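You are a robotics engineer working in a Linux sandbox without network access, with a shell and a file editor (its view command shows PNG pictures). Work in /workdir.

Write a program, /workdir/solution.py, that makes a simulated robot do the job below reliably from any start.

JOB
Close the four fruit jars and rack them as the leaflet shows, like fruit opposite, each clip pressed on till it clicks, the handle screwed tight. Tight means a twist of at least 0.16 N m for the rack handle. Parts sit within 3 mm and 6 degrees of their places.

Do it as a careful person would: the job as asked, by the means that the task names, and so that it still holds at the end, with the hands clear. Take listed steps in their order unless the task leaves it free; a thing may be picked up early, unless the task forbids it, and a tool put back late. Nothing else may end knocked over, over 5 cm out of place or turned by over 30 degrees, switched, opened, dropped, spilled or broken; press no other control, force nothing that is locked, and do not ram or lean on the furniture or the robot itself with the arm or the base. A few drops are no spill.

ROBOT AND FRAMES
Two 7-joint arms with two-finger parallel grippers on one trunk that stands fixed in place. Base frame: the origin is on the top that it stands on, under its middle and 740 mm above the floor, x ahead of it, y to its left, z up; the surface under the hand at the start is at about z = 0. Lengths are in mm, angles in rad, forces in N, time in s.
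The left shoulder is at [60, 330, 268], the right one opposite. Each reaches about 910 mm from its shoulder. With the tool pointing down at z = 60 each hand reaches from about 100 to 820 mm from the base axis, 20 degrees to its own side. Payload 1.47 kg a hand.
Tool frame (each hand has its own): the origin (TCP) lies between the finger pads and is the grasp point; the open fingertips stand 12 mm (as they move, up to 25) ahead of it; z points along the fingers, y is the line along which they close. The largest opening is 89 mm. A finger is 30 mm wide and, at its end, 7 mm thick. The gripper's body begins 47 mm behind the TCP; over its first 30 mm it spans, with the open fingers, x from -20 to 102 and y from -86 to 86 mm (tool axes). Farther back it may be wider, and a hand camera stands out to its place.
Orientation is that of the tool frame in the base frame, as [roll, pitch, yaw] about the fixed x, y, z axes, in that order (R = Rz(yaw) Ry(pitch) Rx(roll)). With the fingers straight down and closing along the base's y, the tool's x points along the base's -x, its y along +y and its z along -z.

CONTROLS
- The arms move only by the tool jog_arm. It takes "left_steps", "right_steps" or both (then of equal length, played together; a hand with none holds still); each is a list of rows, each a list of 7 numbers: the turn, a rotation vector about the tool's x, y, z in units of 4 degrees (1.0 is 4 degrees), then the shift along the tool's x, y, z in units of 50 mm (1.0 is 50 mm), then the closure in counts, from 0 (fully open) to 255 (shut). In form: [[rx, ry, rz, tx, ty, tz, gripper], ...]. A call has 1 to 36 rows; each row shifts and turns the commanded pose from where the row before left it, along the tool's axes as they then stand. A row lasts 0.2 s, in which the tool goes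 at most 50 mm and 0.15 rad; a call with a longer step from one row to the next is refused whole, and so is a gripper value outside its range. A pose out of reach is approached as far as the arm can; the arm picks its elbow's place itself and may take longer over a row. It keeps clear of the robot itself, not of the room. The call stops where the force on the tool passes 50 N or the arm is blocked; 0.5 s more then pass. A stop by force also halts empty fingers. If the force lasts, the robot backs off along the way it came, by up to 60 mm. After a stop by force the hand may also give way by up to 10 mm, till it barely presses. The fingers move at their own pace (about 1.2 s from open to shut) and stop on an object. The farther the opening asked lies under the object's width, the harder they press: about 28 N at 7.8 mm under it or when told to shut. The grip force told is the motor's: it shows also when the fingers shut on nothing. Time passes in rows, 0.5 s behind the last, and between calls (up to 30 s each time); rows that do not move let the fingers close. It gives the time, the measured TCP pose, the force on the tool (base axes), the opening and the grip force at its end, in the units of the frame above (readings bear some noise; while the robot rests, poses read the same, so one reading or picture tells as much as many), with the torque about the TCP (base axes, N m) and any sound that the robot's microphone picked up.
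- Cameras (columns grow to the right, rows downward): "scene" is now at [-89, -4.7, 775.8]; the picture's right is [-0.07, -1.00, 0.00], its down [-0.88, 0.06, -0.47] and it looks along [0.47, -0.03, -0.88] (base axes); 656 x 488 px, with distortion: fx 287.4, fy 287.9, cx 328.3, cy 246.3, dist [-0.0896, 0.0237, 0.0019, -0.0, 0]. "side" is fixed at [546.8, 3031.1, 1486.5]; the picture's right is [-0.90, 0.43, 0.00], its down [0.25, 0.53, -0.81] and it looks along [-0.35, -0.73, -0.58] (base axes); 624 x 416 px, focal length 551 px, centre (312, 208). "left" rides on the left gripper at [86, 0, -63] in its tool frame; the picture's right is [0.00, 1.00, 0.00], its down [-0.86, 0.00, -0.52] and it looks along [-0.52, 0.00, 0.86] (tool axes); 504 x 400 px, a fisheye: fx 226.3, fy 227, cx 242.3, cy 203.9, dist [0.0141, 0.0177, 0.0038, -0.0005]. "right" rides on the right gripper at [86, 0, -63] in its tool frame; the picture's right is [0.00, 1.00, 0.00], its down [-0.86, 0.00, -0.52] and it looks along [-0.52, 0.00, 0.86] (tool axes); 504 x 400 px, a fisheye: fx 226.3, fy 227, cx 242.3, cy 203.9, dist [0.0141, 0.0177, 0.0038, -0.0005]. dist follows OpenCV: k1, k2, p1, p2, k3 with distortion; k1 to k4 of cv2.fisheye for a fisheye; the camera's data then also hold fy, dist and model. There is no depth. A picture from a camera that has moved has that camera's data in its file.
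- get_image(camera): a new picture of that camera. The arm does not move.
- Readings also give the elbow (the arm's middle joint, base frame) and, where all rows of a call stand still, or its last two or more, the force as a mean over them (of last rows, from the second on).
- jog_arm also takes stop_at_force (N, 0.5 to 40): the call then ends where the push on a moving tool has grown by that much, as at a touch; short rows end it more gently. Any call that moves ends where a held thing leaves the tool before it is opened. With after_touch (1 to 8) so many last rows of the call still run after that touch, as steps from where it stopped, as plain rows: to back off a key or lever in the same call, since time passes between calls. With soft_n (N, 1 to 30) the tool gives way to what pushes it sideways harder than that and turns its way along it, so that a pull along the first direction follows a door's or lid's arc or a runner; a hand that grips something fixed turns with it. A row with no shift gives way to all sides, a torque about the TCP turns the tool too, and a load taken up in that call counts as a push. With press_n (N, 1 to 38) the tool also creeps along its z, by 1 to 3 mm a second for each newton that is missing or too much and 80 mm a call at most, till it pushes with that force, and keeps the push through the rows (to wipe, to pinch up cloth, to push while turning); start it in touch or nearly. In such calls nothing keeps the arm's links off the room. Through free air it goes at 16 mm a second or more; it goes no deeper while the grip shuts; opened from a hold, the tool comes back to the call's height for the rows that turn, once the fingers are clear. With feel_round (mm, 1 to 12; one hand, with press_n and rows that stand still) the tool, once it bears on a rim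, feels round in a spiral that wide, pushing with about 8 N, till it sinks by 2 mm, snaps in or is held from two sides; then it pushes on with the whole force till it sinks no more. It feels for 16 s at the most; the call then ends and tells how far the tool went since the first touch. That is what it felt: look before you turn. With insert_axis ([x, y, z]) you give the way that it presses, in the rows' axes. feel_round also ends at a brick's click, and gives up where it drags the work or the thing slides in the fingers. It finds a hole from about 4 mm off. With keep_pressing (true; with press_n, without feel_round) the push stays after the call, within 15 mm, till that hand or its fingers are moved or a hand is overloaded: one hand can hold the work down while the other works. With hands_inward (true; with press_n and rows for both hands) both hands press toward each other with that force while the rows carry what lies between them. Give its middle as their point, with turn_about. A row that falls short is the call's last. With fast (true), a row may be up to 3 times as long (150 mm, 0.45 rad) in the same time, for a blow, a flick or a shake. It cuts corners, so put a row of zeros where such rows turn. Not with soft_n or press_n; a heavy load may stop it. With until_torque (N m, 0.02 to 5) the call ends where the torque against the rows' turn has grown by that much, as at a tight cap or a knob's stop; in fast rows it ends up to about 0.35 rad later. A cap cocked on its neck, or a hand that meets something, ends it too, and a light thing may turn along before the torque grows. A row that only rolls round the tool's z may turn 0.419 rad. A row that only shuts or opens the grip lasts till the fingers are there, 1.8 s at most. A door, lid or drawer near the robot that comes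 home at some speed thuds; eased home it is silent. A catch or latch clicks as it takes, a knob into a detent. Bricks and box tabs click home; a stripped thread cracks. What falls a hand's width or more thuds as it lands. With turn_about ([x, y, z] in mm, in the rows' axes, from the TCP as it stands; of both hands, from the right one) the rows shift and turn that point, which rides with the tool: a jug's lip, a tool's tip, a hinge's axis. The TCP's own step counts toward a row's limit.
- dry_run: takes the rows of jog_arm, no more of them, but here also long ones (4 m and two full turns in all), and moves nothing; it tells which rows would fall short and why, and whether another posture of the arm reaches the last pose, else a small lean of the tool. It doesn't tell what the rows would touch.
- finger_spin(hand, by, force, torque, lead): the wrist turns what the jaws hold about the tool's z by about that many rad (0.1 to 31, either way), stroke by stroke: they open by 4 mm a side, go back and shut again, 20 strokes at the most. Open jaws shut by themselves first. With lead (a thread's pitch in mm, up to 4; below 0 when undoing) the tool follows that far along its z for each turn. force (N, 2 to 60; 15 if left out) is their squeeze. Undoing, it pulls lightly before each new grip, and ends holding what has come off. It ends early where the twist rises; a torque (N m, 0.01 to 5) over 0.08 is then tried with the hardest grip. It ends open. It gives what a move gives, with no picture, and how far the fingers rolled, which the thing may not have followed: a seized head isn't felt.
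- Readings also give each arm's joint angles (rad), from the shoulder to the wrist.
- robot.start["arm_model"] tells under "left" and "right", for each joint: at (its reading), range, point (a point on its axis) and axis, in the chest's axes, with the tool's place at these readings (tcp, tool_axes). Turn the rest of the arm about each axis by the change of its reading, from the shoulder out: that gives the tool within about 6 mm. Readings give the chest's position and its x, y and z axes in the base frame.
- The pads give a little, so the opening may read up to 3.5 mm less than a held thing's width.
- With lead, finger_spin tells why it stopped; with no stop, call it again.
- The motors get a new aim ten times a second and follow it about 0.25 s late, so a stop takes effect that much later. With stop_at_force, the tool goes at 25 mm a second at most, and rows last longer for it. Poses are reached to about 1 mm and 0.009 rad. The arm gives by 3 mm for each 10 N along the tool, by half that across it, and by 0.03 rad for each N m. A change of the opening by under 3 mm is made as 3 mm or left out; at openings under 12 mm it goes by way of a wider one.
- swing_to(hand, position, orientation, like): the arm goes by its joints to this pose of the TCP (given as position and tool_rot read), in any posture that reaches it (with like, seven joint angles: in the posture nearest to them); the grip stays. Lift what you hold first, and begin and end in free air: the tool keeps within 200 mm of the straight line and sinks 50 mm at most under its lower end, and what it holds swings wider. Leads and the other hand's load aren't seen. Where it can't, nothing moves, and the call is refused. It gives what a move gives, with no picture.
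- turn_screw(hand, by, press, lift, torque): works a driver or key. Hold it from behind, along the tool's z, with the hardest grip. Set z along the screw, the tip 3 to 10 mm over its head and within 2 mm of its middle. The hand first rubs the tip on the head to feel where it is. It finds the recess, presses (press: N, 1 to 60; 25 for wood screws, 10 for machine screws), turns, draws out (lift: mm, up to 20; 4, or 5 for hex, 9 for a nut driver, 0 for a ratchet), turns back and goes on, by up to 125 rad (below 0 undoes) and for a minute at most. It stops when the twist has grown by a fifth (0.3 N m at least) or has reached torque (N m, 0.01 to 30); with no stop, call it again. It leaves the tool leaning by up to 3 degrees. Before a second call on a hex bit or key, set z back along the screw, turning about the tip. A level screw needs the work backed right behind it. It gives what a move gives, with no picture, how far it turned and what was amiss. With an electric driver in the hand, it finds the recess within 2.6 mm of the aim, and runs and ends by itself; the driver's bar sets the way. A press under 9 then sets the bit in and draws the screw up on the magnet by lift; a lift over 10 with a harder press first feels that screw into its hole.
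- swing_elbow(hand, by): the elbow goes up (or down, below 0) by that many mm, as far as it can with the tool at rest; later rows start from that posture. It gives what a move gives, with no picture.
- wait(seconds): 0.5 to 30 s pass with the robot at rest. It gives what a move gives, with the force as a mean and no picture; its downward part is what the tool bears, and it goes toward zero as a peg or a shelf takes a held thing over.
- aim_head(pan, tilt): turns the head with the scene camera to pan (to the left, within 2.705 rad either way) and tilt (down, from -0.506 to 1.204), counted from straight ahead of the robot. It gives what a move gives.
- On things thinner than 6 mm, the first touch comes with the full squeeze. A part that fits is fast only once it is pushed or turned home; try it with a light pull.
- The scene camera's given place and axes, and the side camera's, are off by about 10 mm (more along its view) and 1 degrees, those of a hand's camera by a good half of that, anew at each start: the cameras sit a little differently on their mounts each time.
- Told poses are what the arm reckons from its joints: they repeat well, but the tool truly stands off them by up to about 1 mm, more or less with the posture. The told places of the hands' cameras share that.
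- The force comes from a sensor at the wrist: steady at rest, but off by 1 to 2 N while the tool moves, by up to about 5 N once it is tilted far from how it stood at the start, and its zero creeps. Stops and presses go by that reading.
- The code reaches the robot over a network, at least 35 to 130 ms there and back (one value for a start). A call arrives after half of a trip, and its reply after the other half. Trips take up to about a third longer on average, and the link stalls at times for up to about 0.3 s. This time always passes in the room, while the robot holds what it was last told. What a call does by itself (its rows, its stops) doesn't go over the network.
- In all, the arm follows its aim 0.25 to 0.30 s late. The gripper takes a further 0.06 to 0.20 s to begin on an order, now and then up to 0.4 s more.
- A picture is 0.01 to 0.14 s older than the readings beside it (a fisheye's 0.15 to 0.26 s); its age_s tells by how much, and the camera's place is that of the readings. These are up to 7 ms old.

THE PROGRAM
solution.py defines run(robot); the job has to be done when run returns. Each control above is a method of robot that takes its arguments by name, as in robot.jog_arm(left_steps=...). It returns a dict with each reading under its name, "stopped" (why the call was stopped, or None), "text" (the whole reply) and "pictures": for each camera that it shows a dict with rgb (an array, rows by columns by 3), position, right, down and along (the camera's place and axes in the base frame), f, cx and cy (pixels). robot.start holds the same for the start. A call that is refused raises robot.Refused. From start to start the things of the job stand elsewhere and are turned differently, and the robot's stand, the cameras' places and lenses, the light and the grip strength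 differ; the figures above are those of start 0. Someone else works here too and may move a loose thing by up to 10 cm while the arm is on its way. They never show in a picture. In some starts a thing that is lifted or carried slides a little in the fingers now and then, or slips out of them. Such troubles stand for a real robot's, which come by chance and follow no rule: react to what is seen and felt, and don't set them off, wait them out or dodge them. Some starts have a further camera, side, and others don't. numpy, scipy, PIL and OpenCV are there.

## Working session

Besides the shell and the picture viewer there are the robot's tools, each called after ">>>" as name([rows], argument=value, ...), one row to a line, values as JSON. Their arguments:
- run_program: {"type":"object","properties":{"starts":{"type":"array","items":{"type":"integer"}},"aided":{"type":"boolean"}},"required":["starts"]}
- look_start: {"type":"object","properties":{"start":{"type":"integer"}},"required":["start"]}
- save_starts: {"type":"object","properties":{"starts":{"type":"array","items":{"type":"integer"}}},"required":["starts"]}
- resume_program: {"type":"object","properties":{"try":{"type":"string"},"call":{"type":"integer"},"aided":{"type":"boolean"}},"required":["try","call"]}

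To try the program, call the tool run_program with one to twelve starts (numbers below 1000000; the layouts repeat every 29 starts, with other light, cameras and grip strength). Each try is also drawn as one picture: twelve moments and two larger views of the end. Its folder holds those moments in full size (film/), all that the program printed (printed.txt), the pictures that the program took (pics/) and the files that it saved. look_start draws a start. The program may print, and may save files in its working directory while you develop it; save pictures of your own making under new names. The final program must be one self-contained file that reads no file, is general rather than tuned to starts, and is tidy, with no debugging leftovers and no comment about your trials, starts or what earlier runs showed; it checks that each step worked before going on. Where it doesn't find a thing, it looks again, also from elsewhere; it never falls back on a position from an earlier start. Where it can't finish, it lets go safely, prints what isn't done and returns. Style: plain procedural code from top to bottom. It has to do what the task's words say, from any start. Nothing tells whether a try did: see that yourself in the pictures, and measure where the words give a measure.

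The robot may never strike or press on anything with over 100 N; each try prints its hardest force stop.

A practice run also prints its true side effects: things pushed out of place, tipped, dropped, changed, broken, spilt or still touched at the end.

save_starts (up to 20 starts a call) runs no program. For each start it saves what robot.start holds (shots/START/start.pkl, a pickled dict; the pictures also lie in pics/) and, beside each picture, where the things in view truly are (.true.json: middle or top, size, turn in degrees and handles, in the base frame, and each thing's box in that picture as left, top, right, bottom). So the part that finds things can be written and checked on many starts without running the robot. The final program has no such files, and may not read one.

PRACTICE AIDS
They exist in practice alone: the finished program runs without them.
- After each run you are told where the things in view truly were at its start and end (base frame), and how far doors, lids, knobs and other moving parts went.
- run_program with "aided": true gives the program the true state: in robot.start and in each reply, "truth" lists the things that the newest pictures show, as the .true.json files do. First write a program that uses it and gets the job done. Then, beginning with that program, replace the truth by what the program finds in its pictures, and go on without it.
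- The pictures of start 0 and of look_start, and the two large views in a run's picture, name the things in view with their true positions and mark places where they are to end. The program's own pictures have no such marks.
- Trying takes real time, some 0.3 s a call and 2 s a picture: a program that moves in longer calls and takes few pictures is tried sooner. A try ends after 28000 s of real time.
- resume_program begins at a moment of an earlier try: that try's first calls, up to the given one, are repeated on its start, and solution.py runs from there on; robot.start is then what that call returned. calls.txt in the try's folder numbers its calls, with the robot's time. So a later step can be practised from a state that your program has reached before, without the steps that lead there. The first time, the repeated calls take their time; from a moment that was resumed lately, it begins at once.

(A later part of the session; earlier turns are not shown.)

```bash
cd /workdir && cat src/p7_job.py src/p5_survey.py
```

```text
# ---------------------------------------------------------------- the steps of the job

def without_load(view):
    """A copy of a view in which the thing in the fingers is blanked out."""
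    p, r = view["pose"]
    centres, radii = place_balls(state[view["hand"]]["load"]["balls"], p[None], r[None])
    colour = view["colour"].copy()
    colour[covered(view, centres[0], radii + 2)] = np.nan
    return {**view, "colour": colour}


def bring_to_rack(hand, kind, socket, extra_cost=lambda q: 0):
    """Bring the load over its place in the rack, and return that place as it is seen from there."""
    for _ in range(3):
        before = world["rack"]["at"]
        number = carry_to(hand, rack_places(kind, socket), "the rack", extra_cost)
        view = without_load(take_view(hand))
        if not see_rack([view], 10):
            views = [without_load(view) for view in look_round(hand, before, 380)]
            find_rack(views)
            see_rack(views, 20)
        elif apart(before, world["rack"]["at"]) < 6:
            at, rot, _ = rack_places(kind, socket)[number]
            if kind in ("ring", "lid", "clip"):
                top = world["rack"]["stacks"][socket][-1]
                seen = fit_round([view], top, at_height(at, SEATS[top]), 4.6)
                at = at + 0.75 * at_height(seen["at"] - at, 0) * (seen["score"] > 0.3)
            return at, rot
    raise Trouble("the rack doesn't stay put")


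def check_seat(hand, kind, at):
    """See that a round part sits where it was put; if it doesn't, it counts as loose again."""
    def sits(views):
        seen = fit_round(views, kind, at, 6)
        return seen["score"] > (0.25 if kind in JARS else 0.4) and apart(seen["at"], at) < 3.5

    if sits([take_view(hand)]):
        return
    views = look_round(hand, at, 220)
    if not views or sits(views):
        return
    part = fit_round(views, kind, at + 6 * UP, 15, 9)
    if part["score"] < 0.25:
        miss(kind, at, "doesn't show in its place")
    world["parts"].append({**part, "tries": -1})
    raise Trouble(f"the {kind} doesn't sit right")


def add_round(kind, socket):
    """Put a jar into a socket, or a ring or a lid onto the jar in it."""
    hand = fetch(kind, socket)
    at, rot = bring_to_rack(hand, kind, socket)
    if kind != "ring":
        seat_load(hand, at, rot, 1.6)
    elif touch_down(hand, at, rot, 14) > 5:
        raise Trouble("something is in the ring's way")
    let_go(hand, 17 if kind == "ring" else 72)
    check_seat(hand, kind, at_height(at, SEATS[kind]))
    world["rack"]["stacks"][socket].append(kind)


def press_home(hand):
    """Press down, giving way sideways, until the clip clicks."""
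    rest, state["heard"] = np.array(reading(hand, "force")), False
    for _ in range(50):
        push = np.array(reading(hand, "force")) - rest
        stopped = shift(hand, at_height(0.15 * push, -1.5 if push[2] < 38 else -0.7))["stopped"]
        if state["heard"] or stopped or push[2] > 46:
            break
    glide(hand, pose(hand)[0])
    if not state["heard"]:
        raise Trouble("the clip doesn't click")


def add_clip(kind, socket):
    """Press a clip onto the lid in a socket, lying the way the leaflet shows."""
    hand = fetch(kind, socket)
    at, rot = bring_to_rack(hand, kind, socket)
    if not any(touch_down(hand, at + aside * rot[:, 0], rot, 42) < 20 for aside in (0, 2.5, -2.5, 5, -5)):
        raise Trouble("the clip won't go over the lid")
    press_home(hand)
    world["rack"]["stacks"][socket].append(kind)
    let_go(hand, 30)


def wrist_room(hand, q):
    """How many degrees the tool can still turn clockwise, seen from above, on the wrist alone."""
    arm = state[hand]["arm"]
    return float(np.degrees(2.75 - q[6] * np.sign(arm["axes"][6] @ arm["tool"][:, 2])))


def spin(hand, degrees, step=8.0, **options):
    """Turn the tool clockwise about the handle's axis; tells whether the turn was stopped."""
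    (p, r), pivot = state[hand]["aim"], world["pivot"]
    n = int(np.ceil(abs(degrees) / step))
    rows = [[*(-UP @ r * degrees / n / 4).tolist(), 0, 0, 0, counts(state[hand]["opening"])]] * n
    reply = command("jog_arm", **{f"{hand}_steps": rows}, turn_about=(at_height(pivot - p, 0) @ r).tolist(), **options)
    swung = turn(UP, -degrees)
    state[hand]["aim"] = (at_height(pivot + swung @ (p - pivot), pose(hand)[0][2]), swung @ r)
    if reply["stopped"]:
        state[hand]["aim"] = pose(hand)
    return bool(reply["stopped"])


def see_foot(hand):
    """Work out from the place of its foot how the handle leans in the fingers."""
    load, (p, r) = state[hand]["load"], pose(hand)
    foot = fit_round([take_view(hand)], "foot", p + r @ load["at"], 6)
    if foot["score"] > 0.4:
        at, bar = (foot["at"] - p) @ r, load["at"] + HANDLE_LENGTH * load["rot"][:, 2]
        lean = Rotation.align_vectors([unit(bar * (1, 0, 1) - at)], [load["rot"][:, 2]])[0].as_matrix()
        state[hand]["load"] = seated(load, at, lean @ load["rot"])


def start_handle():
    """Set the handle on the stud in the rack's middle, and turn it until it has taken the thread."""
    hand = fetch("handle", None)
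    see_foot(hand)
    at, rot = bring_to_rack(hand, "handle", None, lambda q: abs(wrist_room(hand, q) - 300) / 30)
    hanging = reading(hand, "force")[2]
    seat_load(hand, at, rot, 1.3)
    p, r = state[hand]["aim"]
    world["pivot"] = p + r @ state[hand]["load"]["at"]
    spin(hand, min(280, wrist_room(hand, joints(hand))), press_n=4, until_torque=0.09)
    rest = state[hand]["aim"][0]
    if not any(shift(hand, UP)[f"{hand}_force"][2] < hanging - 3.5 for _ in range(6)):
        raise Trouble("the handle hasn't taken the thread")
    glide(hand, rest)
    state[hand]["load"] = state["retreat"] = None
    world["handle"] = "started"


def screw_down(hand):
    """Turn the handle half a turn at a grip until it is tight."""
    for _ in range(12):
        grip(hand, 86)
        slack, (p, r) = reading(hand, "moment")[2], pose(hand)
        glide(hand, at_height(world["pivot"], p[2]), turn(UP, bearing(-r[:, 0])) @ DOWN)
        if wrist_room(hand, joints(hand)) < 150:
            spin(hand, -180)
        settle(hand, at_height(world["pivot"], p[2]), state[hand]["aim"][1])
        if abs(grip(hand, 0) - 18.4) > 3.5:
            world["handle"] = "loose"
            let_go(hand, 86)
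            miss("handle", world["pivot"], "has come off the stud")
        if spin(hand, min(180, wrist_room(hand, joints(hand))), 5.0, press_n=4, until_torque=0.09):
            for _ in range(14):
                spin(hand, 3, press_n=6)
                if reading(hand, "moment")[2] - slack >= 0.24:
                    return
    raise Trouble("the handle doesn't come tight")


def add_handle():
    if world["handle"] == "loose":
        start_handle()
    hand = state["working"]
    screw_down(hand)
    world["handle"] = "tight"
    p, r = pose(hand)
    world["parts"].append(part_at("handle", at_height(p, 17), turn(UP, bearing(r[:, 0]))))
    let_go(hand, 60)


# ---------------------------------------------------------------- the job

def recover():
    """Get the working hand free and empty, with what it held set down, and look for what is missing."""
    hand = state["working"]
    state[hand]["aim"] = pose(hand)
    if state["retreat"] is not None:
        retreat, state["retreat"] = state["retreat"], None
        glide(hand, retreat, step=12.0)
    load = state[hand]["load"]
    if load:
        p, r = pose(hand)
        part = part_at(load["kind"], p + r @ load["at"], r @ load["rot"])
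        set_down(hand, free_spots(part, part["standing"]))
    if state["missing"]:
        missing, state["missing"] = state["missing"], None
        grip(hand, OPEN)
        search_near(*missing)


def persist(step, *arguments):
    """Do a step, starting it over when something goes wrong; tells whether it got done."""
    for attempt in range(9):
        try:
            if attempt:
                recover()
            step(*arguments)
            return True
        except (Trouble, Missing) as trouble:
            print(f"Starting a step over: {trouble}.")
    return False


def begin(robot):
    """Take over the robot's state, and get a first idea of the room from the pictures at the start."""
    state.update(robot=robot, reading=robot.start, working=None, retreat=None, missing=None, heard=False)
    for hand in HANDS:
        state[hand] = {"arm": load_arm(robot.start, hand), "aim": pose(hand), "rest": joints(hand),
                       "opening": OPEN, "load": None, "mount": np.zeros(6)}
    map_room([make_view(hand, robot.start["pictures"][hand]) for hand in HANDS])
    rack = {"kind": "rack", "at": np.array([300.0, -150, 0]), "yaw": 0.0, "stacks": [[], [], [], []]}
    world.update({"rack": rack, "parts": [rack], "handle": "loose", "failed grips": [],
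                  "heights": np.full(bench_grid(*CLUTTER_AREA, CELL).shape[:2], 150.0)})
    clear_clutter([])


def assemble():
    """Work through the leaflet's steps, up to one that can't be done."""
    for layer, kinds in enumerate(LAYERS):
        for socket, kind in enumerate(kinds):
            if len(world["rack"]["stacks"][socket]) == layer:
                if not persist(add_clip if kind == "clip" else add_round, kind, socket):
                    return
    persist(add_handle)


def stand_down():
    """Put down whatever is still held, open the fingers and take the hand clear."""
    hand = state["working"]
    state["missing"] = None
    if not persist(recover) and state[hand]["load"]:
        for _ in range(8):
            if feel(hand, -70 * UP, 3):
                break
    if state[hand]["load"] or world["handle"] == "started":
        let_go(hand, 80)
    park(hand)


def run(robot):
    begin(robot)
    if persist(survey):
        assemble()
    persist(stand_down)
    for layer, kinds in enumerate(LAYERS):
        for kind, stack in zip(kinds, world["rack"]["stacks"]):
            if len(stack) <= layer:
                print(f"Not done: a {kind}{' jar' * (kind in JARS)} is not in its place.")
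    if world["handle"] != "tight":
        print("Not done: the handle is not screwed tight.")


# ---------------------------------------------------------------- looking about

def other(hand):
    return HANDS[hand == "left"]


def park(hand):
    """Hold a hand high up on its own side, out of the other's way."""
    side = 1 if hand == "left" else -1
    options = [{"p": np.array([x, side * y, 440.0]), "r": turn(UP, yaw) @ DOWN, "back": 0 * UP, "opening": OPEN,
                "cost": (x + 650 - y) / 150}
               for x in (60, 170, 280) for y in (360, 420, 500, 650) for yaw in range(0, 360, 60)
               if np.hypot(x - 60, y - 330) > 200]
    hover_at(hand, rank_poses(hand, options, least=35), "its resting place")
    state[hand]["rest"] = joints(hand)


def take_turn(hand):
    """Let this hand be the one that works; the other one rests."""
    if state["working"] != hand:
        park(other(hand))
        state["working"] = hand


def about(yaw, spread, cost=0.0):
    return [(yaw + change, cost + abs(change) / 40) for change in range(-spread, spread + 1, 20)]


def look_at(hand, target, distance, yaws, tilts=(10, 0, 20)):
    """A view of the target from about that far, in a list; empty where the arm can't get there."""
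    take_turn(hand)
    options = []
    for yaw, yaw_cost in yaws:
        for rank, tilt in enumerate(tilts):
            r = turn(UP, yaw) @ DOWN @ turn((0, 1, 0), tilt)
            options.append({"p": np.array(target) - r @ (distance * SIGHT_LINE + CAMERA_AT), "r": r, "back": 0 * UP,
                            "opening": reading(hand, "grip_width"), "cost": yaw_cost + 0.7 * rank})
    try:
        hover_at(hand, rank_poses(hand, options, least=12), "a viewpoint")
    except Trouble:
        return []
    return [take_view(hand)]


def look_round(hand, target, distance):
    """Views of a place from three sides."""
    return [blank_leaflets(view) for yaw in (180, 60, -60)
            for view in look_at(hand, target + 30 * heading(yaw), distance, about(yaw, 40), (10, 0, 20, -20, -35))]


def overview():
    """Views of the bench from above everything on it, each hand taking its own half."""
    far = 130 - world["bench"]["edge"]
    spots = {"left": [(240, 420), (430, 400), (430, 130), (230, 130)],
             "right": [(200, far), (500, far), (430, -130), (230, -130)]}
    views = []
    for hand in HANDS:
        grip(hand, OPEN)
        for x, y in spots[hand]:
            views += look_at(hand, (x, y, 0), 440, about(180, 60) + about(0, 60, 0.5))
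    return views


def calibrate(hand):
    """Look at the empty rack from all round, and so learn how the hand's camera sits."""
    rack, views = world["rack"], []
    for yaw, aside, distance, tilts in ((180, 60, 230, (10, 20)), (110, -70, 260, (0, 10)), (30, 0, 200, (20, 10)),
                                        (-50, 70, 260, (0, 10)), (-120, -50, 220, (20, 10))):
        views += look_at(hand, rack["at"] + aside * heading(yaw + 90), distance, about(yaw, 40), tilts + (-20, -35))
    if not views:
        raise Trouble("the rack is out of this hand's sight")
    found, _ = fit_holes(views[0], (*rack["at"][:2], 0), (25, 25, 45))
    for _ in range(2):
        state[hand]["mount"], found, misfit = fit_mount(views, found)
    if misfit > 0.6:
        state[hand]["mount"] = np.zeros(6)
        raise Trouble("the views of the rack don't agree")
    rack.update(at=at_height(found, 0), yaw=found[2])
    return views


# ---------------------------------------------------------------- keeping track of the parts

def parts_of(kind):
    return [part for part in world["parts"] if part["kind"] == kind]


def forget(*parts):
    world["parts"] = [known for known in world["parts"] if not any(known is part for part in parts)]


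def still_needed(kind):
    return (2 if kind in JARS else 4) - sum(stack.count(kind) for stack in world["rack"]["stacks"])


def in_rack(part):
    return any(apart(part["at"], socket) < 35 and stack for socket, stack in zip(sockets(), world["rack"]["stacks"]))


def find_rounds(views, kind):
    """The loose round parts of a kind that the views show, the clearest first."""
    found = []
    for place, _ in spot_round(views, kind)[:9]:
        part = fit_round(views, kind, at_height(place, 0), 8)
        raised = fit_round(views, kind, at_height(place, 15), 8, 9)
        if raised["score"] > part["score"] + (0 if kind == "ring" else 0.1):
            part = raised
        if part["score"] > 0.25 and not in_rack(part) and all(apart(part["at"], f["at"]) > 30 for f in found):
            found.append(part)
    return sorted(found, key=lambda part: -part["score"])[:still_needed(kind)]


def take_stock(views):
    """Work out anew from views of the whole bench where the loose parts, bar the clips, and the clutter are."""
    views = [blank_leaflets(view) for view in views]
    forget(*(part for kind in (*MARKS, "handle") for part in parts_of(kind)))
    for kind in MARKS:
        world["parts"] += find_rounds(views, kind)
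    found = [spot_handle(views)] + ([] if parts_of("board") else [fit_board(views, parts_of("ring"))])
    world["parts"] += [part for part in found if part]
    map_clutter(views, 0)


def see_rack(views, reach):
    """Refit the rack's pose near where it was; tells whether the views show it there."""
    rack = world["rack"]
    plate = rim_score(views, RIMS["plate"], rack["at"])
    centre, clear = best_fit(plate, rack["at"], (reach, reach, 0), (2, 2, 2), 1)
    if clear < 0.2:
        return False
    empty = [hole for k, stack in enumerate(rack["stacks"]) if not stack for hole in HOLES[5 * k:5 * k + 5]]
    holes = [hole_score(view, np.array(empty)) for view in views if empty]
    tops = [(k, stack[:3][-1]) for k, stack in enumerate(rack["stacks"]) if stack]
    rims = [(at_height(SOCKETS[k], SEATS[kind])[None], rim_score(views, RIMS[kind], sockets()[k])) for k, kind in tops]

    def score(poses):
        return (plate(poses * (1, 1, 0)) + sum(fit(poses) for fit in holes) * len(empty) / 10 / len(views)
                + sum(fit(laid_out(seat, poses)[:, 0]) for seat, fit in rims) / 4)

    best, _ = best_fit(score, (*centre[:2], rack["yaw"]), (2, 2, 2 * reach), (1, 1, 2))
    before = np.array([*rack["at"][:2], rack["yaw"]])
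    if np.abs(best - before).max() < 3:
        best = (best + before) / 2
    rack.update(at=at_height(best, 0), yaw=best[2])
    return True


def find_rack(views):
    """Put the rack where these views show it, wherever that is."""
    place = spot_rack(views)
    if place is None:
        raise Trouble("the rack doesn't show")
    world["rack"]["at"] = at_height(place, 0)


def survey():
    """Map the room, find the rack, learn how the cameras sit, and find the parts."""
    views = overview()
    map_room(views)
    find_rack(views)
    map_clutter([blank_leaflets({**view, "colour": view["colour"].copy()}) for view in views], 1)
    for hand in HANDS[::-1]:
        if not state[hand]["mount"].any():
            calibrate(hand)
    map_room(views)
    take_stock(views)
    search_for("clip", False)


def survey_clips(xs, ys, lifts):
    """Look closely at a stretch of the bench for the clips, which hardly show from afar."""
    views = []
    for row, y in enumerate(np.linspace(*ys, int((ys[1] - ys[0]) / 190) + 2)):
        for x in np.linspace(*xs, int((xs[1] - xs[0]) / 200) + 2)[::(-1) ** row]:
            if on_bench(np.array([x, y, 0]), -40):
                views += look_at("right" if y < 150 else "left", (x, y, 0), 230, [(a, 0) for a in range(0, 360, 30)])
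    note_clips([blank_leaflets(view) for view in views], (xs[0] - 170, xs[1] + 170), (ys[0] - 120, ys[1] + 150), lifts)


def note_clips(views, xs, ys, lifts):
    """Add the clips that the views show within these bounds to the known parts."""
    for clip in spot_clips(views, xs, ys, lifts):
        known = [apart(clip_middle(clip), clip_middle(part)) < 30 for part in parts_of("clip")]
        if clip["score"] > 0.28 and not any(known) and len(known) < still_needed("clip"):
            world["parts"].append(clip)
    clear_clutter(parts_of("clip"))


def search_for(kind, thorough):
    """Look for loose parts of a kind where none is known."""
    if kind != "clip":
        views = overview()
        if not see_rack(best_views(views, world["rack"]["at"], 3), 10):
            find_rack(views)
        take_stock(views)
        return
    survey_clips((170, 540), (90 - world["bench"]["edge"], -100), (0, 8, 16) if thorough else (0,))
    if thorough:
        survey_clips((170, 500), (80, 400), (0,))


def search_near(kind, place):
    """Look round a place for a part that is no longer where it was."""
    views = look_round(state["working"], at_height(place, 0), 240 if kind == "clip" else 330)
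    if views and kind == "clip":
        note_clips(views, (place[0] - 170, place[0] + 170), (place[1] - 170, place[1] + 170), (0, 8, 16))
    elif views:
        found = [spot_handle(views)] if kind == "handle" else find_rounds(views, kind)
        for part in found:
            if part and apart(part["at"], place) < 250 and all(
                    apart(part["at"], known["at"]) > 30 for known in parts_of(kind)):
                world["parts"].append(part)
                clear_clutter([part])
```

```bash
cd /workdir && cat src/p4_parts.py
```

```text
# ---------------------------------------------------------------- round parts

def greenness(view):
    return view["colour"][..., 1] / -0.2


def paleness(view):
    return view["colour"][..., 2] / -0.2


def lid_green(view):
    return np.minimum(ramp(view["colour"][..., 1], -0.18, -0.28), ramp(view["colour"][..., 2], -0.6, -0.5))


def cherry_red(view):
    return np.minimum(ramp(view["colour"][..., 1], 0.1, 0.4), ramp(view["colour"][..., 2], -0.02, -0.15))


def plum_yellow(view):
    return np.minimum(ramp(view["colour"][..., 2], 0.15, 0.45), ramp(view["colour"][..., 1], 0.35, 0.2))


def ring_orange(view):
    return np.minimum(ramp(view["colour"][..., 1], 0.12, 0.5), ramp(view["colour"][..., 2], -0.2, -0.08))


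def bar_blue(view):
    red, yellow = view["colour"][..., 1], view["colour"][..., 2]
    return np.minimum(ramp(yellow, -0.42, -0.62), ramp(red, -0.18, -0.3))


# Per kind: the colour that gives it away, the height of that, the radii it fills and those it leaves bare.
MARKS = {"cherry": (cherry_red, 62, (0, 17), (33, 46)), "plum": (plum_yellow, 62, (0, 17), (33, 46)),
         "lid": (lid_green, 10, (0, 25), (34, 44)), "ring": (ring_orange, 19, (23, 28), (0, 17))}
# Per kind, its round edges: a colour, whether that lies inside (1) or outside (-1), a weight, and the circles
# (radius, height) of which the edge is the outline (1) or the gap that they leave (-1).
FLANGE = (greenness, 1, 0.4, 1, [(29, 55), (29, 60), (22, 70)])
MOUTH = [(19.5, 60.5), (19.5, 70)]
RIMS = {"cherry": [FLANGE, (cherry_red, 1, 0.6, -1, MOUTH)],
        "plum": [FLANGE, (plum_yellow, 1, 0.6, -1, MOUTH)],
        "lid": [(greenness, 1, 1.0, 1, [(28.2, 12.7)])],
        "ring": [(ring_orange, 1, 0.5, 1, [(28.8, 1), (28.8, 4)]), (ring_orange, -1, 0.5, -1, [(23.5, 1), (23.5, 4)])],
        "plate": [(paleness, 1, 1.0, 1, [(97, 0), (97, 5)])],
        "foot": [(paleness, 1, 1.0, 1, [(10.5, 12.5)])]}


def spot_round(views, kind):
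    """Rough places of the loose parts of a kind, with scores, the likeliest first."""
    colour, height, filled, bare = MARKS[kind]
    grid = bench_grid((-60, 760), (-850, 700), 3, height)
    image = mosaic(views, colour, grid)
    score = (disc_mean(image, 3, *filled) - disc_mean(image, 3, *bare)) * on_bench(grid, 5)
    return peaks(score, grid, 0.2, 30)


def rim_score(views, rims, centre):
    """A function that tells how well these round edges fit the views for rows of (x, y, z)."""
    normals, probes = circle(1, 0, 60), []
    for view in views:
        for colour, inside, weight, outline, circles in rims:
            radii, heights = np.array(circles, float).T
            eye = camera_pose(view)[0] - centre - heights.mean() * UP
            chosen = (outline * (radii - np.outer((normals @ eye - radii.mean()) / eye[2], heights))).argmax(1)
            edge = normals * radii[chosen, None] + heights[chosen, None] * UP
            blur = np.linalg.norm(eye) / 230
            sides = [np.concatenate([edge + normals * sign * k * blur for k in (1.0, 2.2)]) for sign in (-inside, inside)]
            probes.append((view, colour(view), *sides, weight / len(views)))

    def score(places):
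        return sum(weight * mean_seen(np.clip(sample(view, places[:, None] + inner, image)
                                              - sample(view, places[:, None] + outer, image), -0.3, 1))
                   for view, image, inner, outer, weight in probes)

    return score


def best_views(views, centre, count):
    """The views that show what lies about a point best: from near by and with little in the way."""
    hidden = [np.isnan(sample(view, centre + circle(25, 0, 12))[:, 0]).mean() for view in views]
    costs = [np.linalg.norm(view["place"] - centre) * (1 + 2 * share) for view, share in zip(views, hidden)]
    return [views[i] for i in np.argsort(costs) if hidden[i] < 0.7][:count]


def fit_round(views, kind, start, reach, rise=0):
    """A round part with the middle of its underside within reach of start, and a score for the fit."""
    views = best_views(views, start + 55 * UP * (kind in JARS), 3) or views[:1]
    at, score = best_fit(rim_score(views, RIMS[kind], start), start, (reach, reach, rise), (1.5, 1.5, 3))
    return {"kind": kind, "at": at, "score": score}


# ---------------------------------------------------------------- straight edges: the clips and the board

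def edge_field(views, grid):
    """Per grid cell, how clearly edges run there in the views, with their doubled angle, as a complex number."""
    step = grid[1, 0, 0] - grid[0, 0, 0]
    total, weights = np.zeros(grid.shape[:2], np.complex64), np.zeros(grid.shape[:2], np.float32)
    for view in views:
        offset = camera_pose(view)[0] - grid
        distance = np.linalg.norm(offset, axis=-1)
        light = cv2.GaussianBlur(sample(view, grid)[..., 0], (0, 0), 0.5 / step)
        slope = (cv2.Sobel(light, -1, 0, 1) + 1j * cv2.Sobel(light, -1, 1, 0)) / (8 * step)
        size = np.abs(slope) + 1e-6
        weight = np.isfinite(size) * np.minimum(230 / distance, 1.2) ** 3 * (offset[..., 2] / distance) ** 2
        total += weight * np.nan_to_num(slope ** 2 * (1 / (size * (size + 0.03))))
        weights += weight
    return ndimage.gaussian_filter(total / np.maximum(weights, 0.4), 0.7 / step)


def strokes(corners, z, mirrored=True):
    """A bent line as strokes: their points about 2 mm apart, and the doubled angle of their normal."""
    result = []
    for side in (1, -1) if mirrored else (1,):
        line = np.array([(side * x, y, z) for x, y in corners], float)
        for a, b in zip(line, line[1:]):
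            count = max(int(apart(a, b) / 2), 2)
            result.append((a + (np.arange(count)[:, None] + 0.5) / count * (b - a),
                           -np.exp(2j * np.radians(bearing(b - a)))))
    return result


# A clip's own frame: its length along x. Lying, its hump points along y from the top plate at y = 0.
CLIP_LYING = strokes([(0, 13), (6.7, 12.5), (6.7, 0), (29.5, 0), (29.8, -26)], 16)
CLIP_STANDING = (strokes([(7, 8), (29.5, 8), (29.5, -8), (7, -8)], 29)
                 + strokes([(0, 8), (6.7, 8), (6.7, -8), (0, -8)], 41.5))
BOARD_EDGE = strokes([(85, 92), (85, -128), (0, -128)], 8) + strokes([(20, 92), (85, 92)], 8)


def stroke_score(views, model, centre, reach, step, lift=0):
    """A function that tells how well the strokes fit the views for rows of (x, y, yaw)."""
    xs, ys = (centre[0] - reach, centre[0] + reach), (centre[1] - reach, centre[1] + reach)
    fields = {z: edge_field(views, bench_grid(xs, ys, step, z + lift)) for z in {p[0, 2] for p, _ in model}}
    lengths = np.sqrt([len(points) for points, _ in model])

    def score(poses):
        fits = []
        for points, normal in model:
            cells = (laid_out(points, poses)[..., :2] - (xs[0], ys[0])) / step
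            edges = ndimage.map_coordinates(fields[points[0, 2]], cells.transpose(2, 0, 1), order=1).mean(1)
            fits.append((edges * np.conj(normal * np.exp(2j * np.radians(poses[:, 2])))).real)
        fits = np.array(fits)
        mean = lengths @ fits / lengths.sum()
        return 0.4 * mean + 0.6 * lengths @ np.minimum(fits, mean) / lengths.sum()

    return score


def spot_strokes(views, model, grid, yaws):
    """Poses (x, y, yaw) at which the strokes may lie in the grid, the likeliest first."""
    step = grid[1, 0, 0] - grid[0, 0, 0]
    heights = {points[0, 2] for points, _ in model}
    fields = {z: edge_field(views, grid + z * UP) for z in heights}
    half, scores = int(45 / step), []
    for yaw in yaws:
        score = 0
        for z in heights:
            kernel = np.zeros((2 * half + 1, 2 * half + 1), np.complex64)
            for points, normal in model:
                cells = np.round(points @ turn(UP, yaw).T / step).astype(int) + half
                if points[0, 2] == z:
                    np.add.at(kernel, (cells[:, 0], cells[:, 1]), normal * np.exp(2j * np.radians(yaw)))
            score += sum(cv2.filter2D(part(fields[z]).copy(), -1, part(kernel).copy()) for part in (np.real, np.imag))
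        scores.append(score / sum(len(points) for points, _ in model))
    best = np.max(scores, 0) * on_bench(grid, -15) * (np.linalg.norm(grid - world["rack"]["at"], axis=-1) > 100)
    cells = np.dstack([grid[..., :2], np.array(yaws)[np.argmax(scores, 0)]])
    return [cell for cell, _ in peaks(best, cells, 0.08, 10)]


def fit_clip(views, start, standing, reach, lift=0):
    """A clip near the pose start (x, y, yaw) and that far above the bench, as a part with a score."""
    near = best_views(views, at_height(start, lift + 16), 4) or views[:1]
    score = stroke_score(near, CLIP_STANDING if standing else CLIP_LYING, start, 50 + reach, 0.6, lift)
    best, fit = best_fit(score, start, (reach, reach, 2 * reach), (1.5, 1.5, 3))
    return {"kind": "clip", "at": at_height(best, lift), "yaw": best[2], "standing": standing, "score": fit}


def clip_middle(clip):
    return clip["at"] - (0 if clip["standing"] else 7.5) * heading(clip["yaw"] + 90)


def spot_clips(views, xs, ys, lifts):
    """The clips that lie or stand within these bounds and at these heights, the clearest first."""
    found = []
    for lift in lifts:
        for standing, model, yaws in ((False, CLIP_LYING, range(0, 360, 6)), (True, CLIP_STANDING, range(0, 180, 6))):
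            starts = spot_strokes(views, model, bench_grid(xs, ys, 1.5, lift), yaws)
            found += [fit_clip(views, start, standing, 3.1, lift) for start in starts[:16]]
    clips = []
    for clip in sorted(found, key=lambda clip: -clip["score"]):
        if all(apart(clip_middle(clip), clip_middle(known)) > 30 for known in clips):
            clips.append(clip)
    return clips


def fit_board(views, rings):
    """The board that four rings lie on in a square, as a part; None where they don't."""
    places = np.array([ring["at"] for ring in rings])
    if len(places) != 4 or np.ptp(np.linalg.norm(places - places.mean(0), axis=1)) > 15:
        return None
    middle = places.mean(0)
    yaw = np.degrees(np.angle(-(((places - middle) @ (1, 1j, 0)) ** 4).sum())) / 4
    score = stroke_score(views, BOARD_EDGE, middle, 175, 1.5)
    fits = [best_fit(score, (*middle[:2], yaw + quarter), (4, 4, 0), (2, 2, 2), 1) for quarter in range(0, 360, 90)]
    best, _ = max(fits, key=lambda fit: fit[1])
    return {"kind": "board", "at": at_height(best, 0), "yaw": best[2]}


# ---------------------------------------------------------------- the handle

def blue_blob(view, near, reach):
    """The blue bar in the level plane through near: its middle there and its bearing, or None."""
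    grid = bench_grid((near[0] - reach, near[0] + reach), (near[1] - reach, near[1] + reach), 0.7, near[2])
    blue = sample(view, grid, bar_blue(view))
    labels, count = ndimage.label(ndimage.binary_closing(blue > 0.4, iterations=3))
    if not count:
        return None
    blob = ndimage.binary_fill_holes(labels == np.bincount(labels.ravel())[1:].argmax() + 1)
    fringe = ndimage.binary_dilation(blob, iterations=2)
    cut = np.isnan(blue[fringe]).sum() > 25 or fringe.sum() > fringe[1:-1, 1:-1].sum()
    if cut or not 650 < blob.sum() * 0.49 < 2300:
        return None
    return grid[blob].mean(0), bearing(np.linalg.eigh(np.cov(grid[blob][:, :2].T))[1][:, 1])


def spot_handle(views):
    """The handle as a part, whether it lies or stands; None if the views don't show it."""
    found = []
    for height in (10, 25, 60, 100, HANDLE_LENGTH):
        grid = bench_grid((-60, 760), (-850, 700), 3, height)
        blue = mean_seen(np.array([sample(view, grid, bar_blue(view)) for view in views]), 0, 2 / len(views))
        found += peaks(disc_mean(blue, 3, 0, 20) * on_bench(grid, -25), grid, 0.15, 40)[:2]
    for place, _ in sorted(found, key=lambda peak: -peak[1]):
        handle = fit_handle(views, place)
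        if handle and handle["score"] > 0.12:
            return handle
    return None


def fit_handle(views, near):
    """The handle with its bar near that point, as a part; None unless two views show the bar."""
    blobs = [(view, blue_blob(view, near, 70)) for view in views]
    blobs = [(view, camera_pose(view)[0], *blob) for view, blob in blobs if blob]
    blobs = sorted(blobs, key=lambda blob: np.linalg.norm(blob[1] - near))[:4]
    if len(blobs) < 2:
        return None
    across = [(np.eye(3) - np.outer(unit(p - eye), unit(p - eye))) / np.sum((p - eye) ** 2) for _, eye, p, _ in blobs]
    steady = np.diag([0, 0, 2e-8])
    bar = np.linalg.solve(sum(across) + steady, sum(a @ blob[1] for a, blob in zip(across, blobs)) + steady @ near)
    handle = {"kind": "handle", "at": bar, "yaw": blobs[0][3], "standing": bar[2] > HANDLE_LENGTH - 10, "score": 1.0}
    if handle["standing"]:
        return {**handle, "at": at_height(bar, HANDLE_LENGTH), "stem": -UP}
    lengths = np.arange(14, HANDLE_LENGTH - 1, 2.5)
    radii = np.where(lengths > HANDLE_LENGTH - 14, 10.5, 5)[:, None]

    def score(angles):
        yaw, pitch = np.radians(angles.T)
        stems = np.c_[np.cos(yaw) * np.cos(pitch), np.sin(yaw) * np.cos(pitch), np.sin(pitch)][:, None]
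        line, total = bar + lengths[:, None] * stems, 0
        for view, eye, _, _ in blobs:
            sides, pale = unit(np.cross(stems, eye - line)), paleness(view)
            for sign in (-1, 1):
                inner, outer = (sample(view, line + sign * sides * (radii + k), pale) for k in (-1.6, 1.6))
                total += mean_seen(np.clip(inner - outer, -0.5, 1))
        return total / (2 * len(blobs)) - (line[:, -1, 2] < 5)

    fits = [best_fit(score, (handle["yaw"] + side, 0), (12, 30), (1.5, 1.5)) for side in (-90, 90)]
    (yaw, pitch), fit = max(fits, key=lambda fit: fit[1])
    return {**handle, "stem": heading(yaw) * np.cos(np.radians(pitch)) + UP * np.sin(np.radians(pitch)), "score": fit}


# ---------------------------------------------------------------- what is in the way

def posts_of(part):
    """Upright cylinders (x, y, radius, top) that hold a part."""
    kind, (x, y, z) = part["kind"], part["at"]
    if kind == "rack":
        return [(x, y, 97, 19), (x, y, 11, STUD_TOP)] + [
            (*socket[:2], 29, SEATS[stack[-1]] + HEIGHTS[stack[-1]])
            for socket, stack in zip(sockets(), part["stacks"]) if stack]
    if kind == "board":
        return [(*(part["at"] + 96 * heading(part["yaw"] - 90))[:2], 5, 22)]
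    if kind == "clip":
        model = CLIP_STANDING if part["standing"] else CLIP_LYING
        points = np.concatenate([points[::2] for points, _ in model]) @ turn(UP, part["yaw"]).T + part["at"]
        return [(px, py, 2.5, top) for px, py, top in points]
    if kind == "handle":
        bar = [(part["at"] + k * heading(part["yaw"]), 10) for k in range(-21, 22, 7)]
        stem = [(part["at"] + k * part["stem"], 6 if k < 120 else 12) for k in range(14, 130, 7)]
        return [(p[0], p[1], radius, p[2] + radius) for p, radius in bar + stem]
    return [(x, y, 29, z + HEIGHTS[kind])]


def solids_of(part):
    """The board and its rails as boxes, each the rows (normal, offset) of its faces."""
    if part["kind"] != "board":
        return []
    normals = np.array([heading(part["yaw"] + quarter) for quarter in range(0, 360, 90)] + [UP])
    boxes = [(85, 92, 85, 128, 8)] + [(76, y + 4, 76, 4 - y, 16) for y in (-61, -29, 29, 61)]
    return [np.c_[normals, normals @ part["at"] + box] for box in boxes]


def bare_wood(view):
    """1 where a view shows the plain bench, 0 where it shows anything else."""
    light, red, yellow = cv2.split(cv2.GaussianBlur(np.nan_to_num(view["colour"]), (0, 0), 1.0))
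    slope = np.hypot(cv2.Sobel(light, -1, 1, 0), cv2.Sobel(light, -1, 0, 1)) / 8
    thing = ((np.abs(red - 0.015) > 0.145) | (np.abs(yellow - 0.035) > 0.185) | (slope > 0.05)).astype(np.uint8)
    thing = cv2.morphologyEx(thing, cv2.MORPH_CLOSE, cv2.getStructuringElement(cv2.MORPH_ELLIPSE, (11, 11)))
    blank = cv2.dilate(np.isnan(view["colour"][..., 0]).astype(np.uint8), np.ones((9, 9))) > 0
    return np.where(blank, np.nan, 1 - thing).astype(np.float32)


def map_clutter(views, slack):
    """Carve out of the space over the bench all that some view sees through; the rest is clutter."""
    grid = bench_grid(*CLUTTER_AREA, CELL)
    corner, heights = grid[0, 0, :2], np.arange(CELL / 2, 290, CELL)
    bare, hidden = (np.zeros((len(heights), *grid.shape[:2]), np.float32) for _ in range(2))
    posts = np.concatenate([FIXED_POSTS] + [posts_of(part) for part in world["parts"]])
    for view in views:
        eye = camera_pose(view)[0]
        image = sample(view, grid, bare_wood(view))
        image[ndimage.binary_dilation(image < 0.7, np.ones((2 * slack + 1,) * 2))] = 0
        known = ~on_bench(grid, 8) | (np.linalg.norm(grid - eye, axis=-1) > 1.9 * eye[2])
        for x, y, radius, top in posts:
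            for scale in eye[2] / (eye[2] - np.linspace(0, min(top, eye[2] - 60), int(top / 20) + 2)):
                middle = eye[:2] + ((x, y) - eye[:2]) * scale
                known |= np.linalg.norm(grid[..., :2] - middle, axis=-1) < radius * scale + 8 + 2 * CELL * slack
        for planes in [planes for part in world["parts"] for planes in solids_of(part)]:
            known |= (grid @ planes[:4, :3].T - planes[:4, 3]).max(-1) < 14 + 2 * CELL * slack
        image[known & ~(image > 0.7)] = np.nan
        for level, z in enumerate(heights[heights < eye[2] - 40]):
            scale = eye[2] / (eye[2] - z)
            row, column = (corner - eye[:2]) * (scale - 1) / CELL
            seen = cv2.warpAffine(image, np.array([[scale, 0, column], [0, scale, row]]), image.shape[::-1],
                                  flags=cv2.INTER_NEAREST | cv2.WARP_INVERSE_MAP, borderValue=np.nan)
            bare[level] += seen > 0.7
            hidden[level] += seen <= 0.7
    solid = (hidden >= 3) & (bare <= 0.15 * hidden) & on_bench(grid, 8)
    labels, _ = ndimage.label(ndimage.binary_dilation(solid), np.ones((3, 3, 3)))
    solid &= np.isin(labels, np.flatnonzero(np.bincount(labels[0].ravel()) >= 25))
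    world["heights"] = (solid * (heights[:, None, None] + CELL / 2)).max(0)
    clear_clutter([])


def clear_clutter(parts):
    """Drop low clutter that has turned out to be these parts, and work out the distances to the rest."""
    grid, heights = bench_grid(*CLUTTER_AREA, CELL), world["heights"]
    for part in parts:
        for x, y, radius, top in posts_of(part):
            heights[(np.linalg.norm(grid[..., :2] - (x, y), axis=-1) < radius + 28) & (heights < top + 70)] = 0
    free = np.arange(0, 360, CELL) > heights[..., None] - 1e-3
    free[0, 0, 0] = False
    world["clutter"] = (ndimage.distance_transform_edt(free) * CELL - CELL / 2).astype(np.float32)
```

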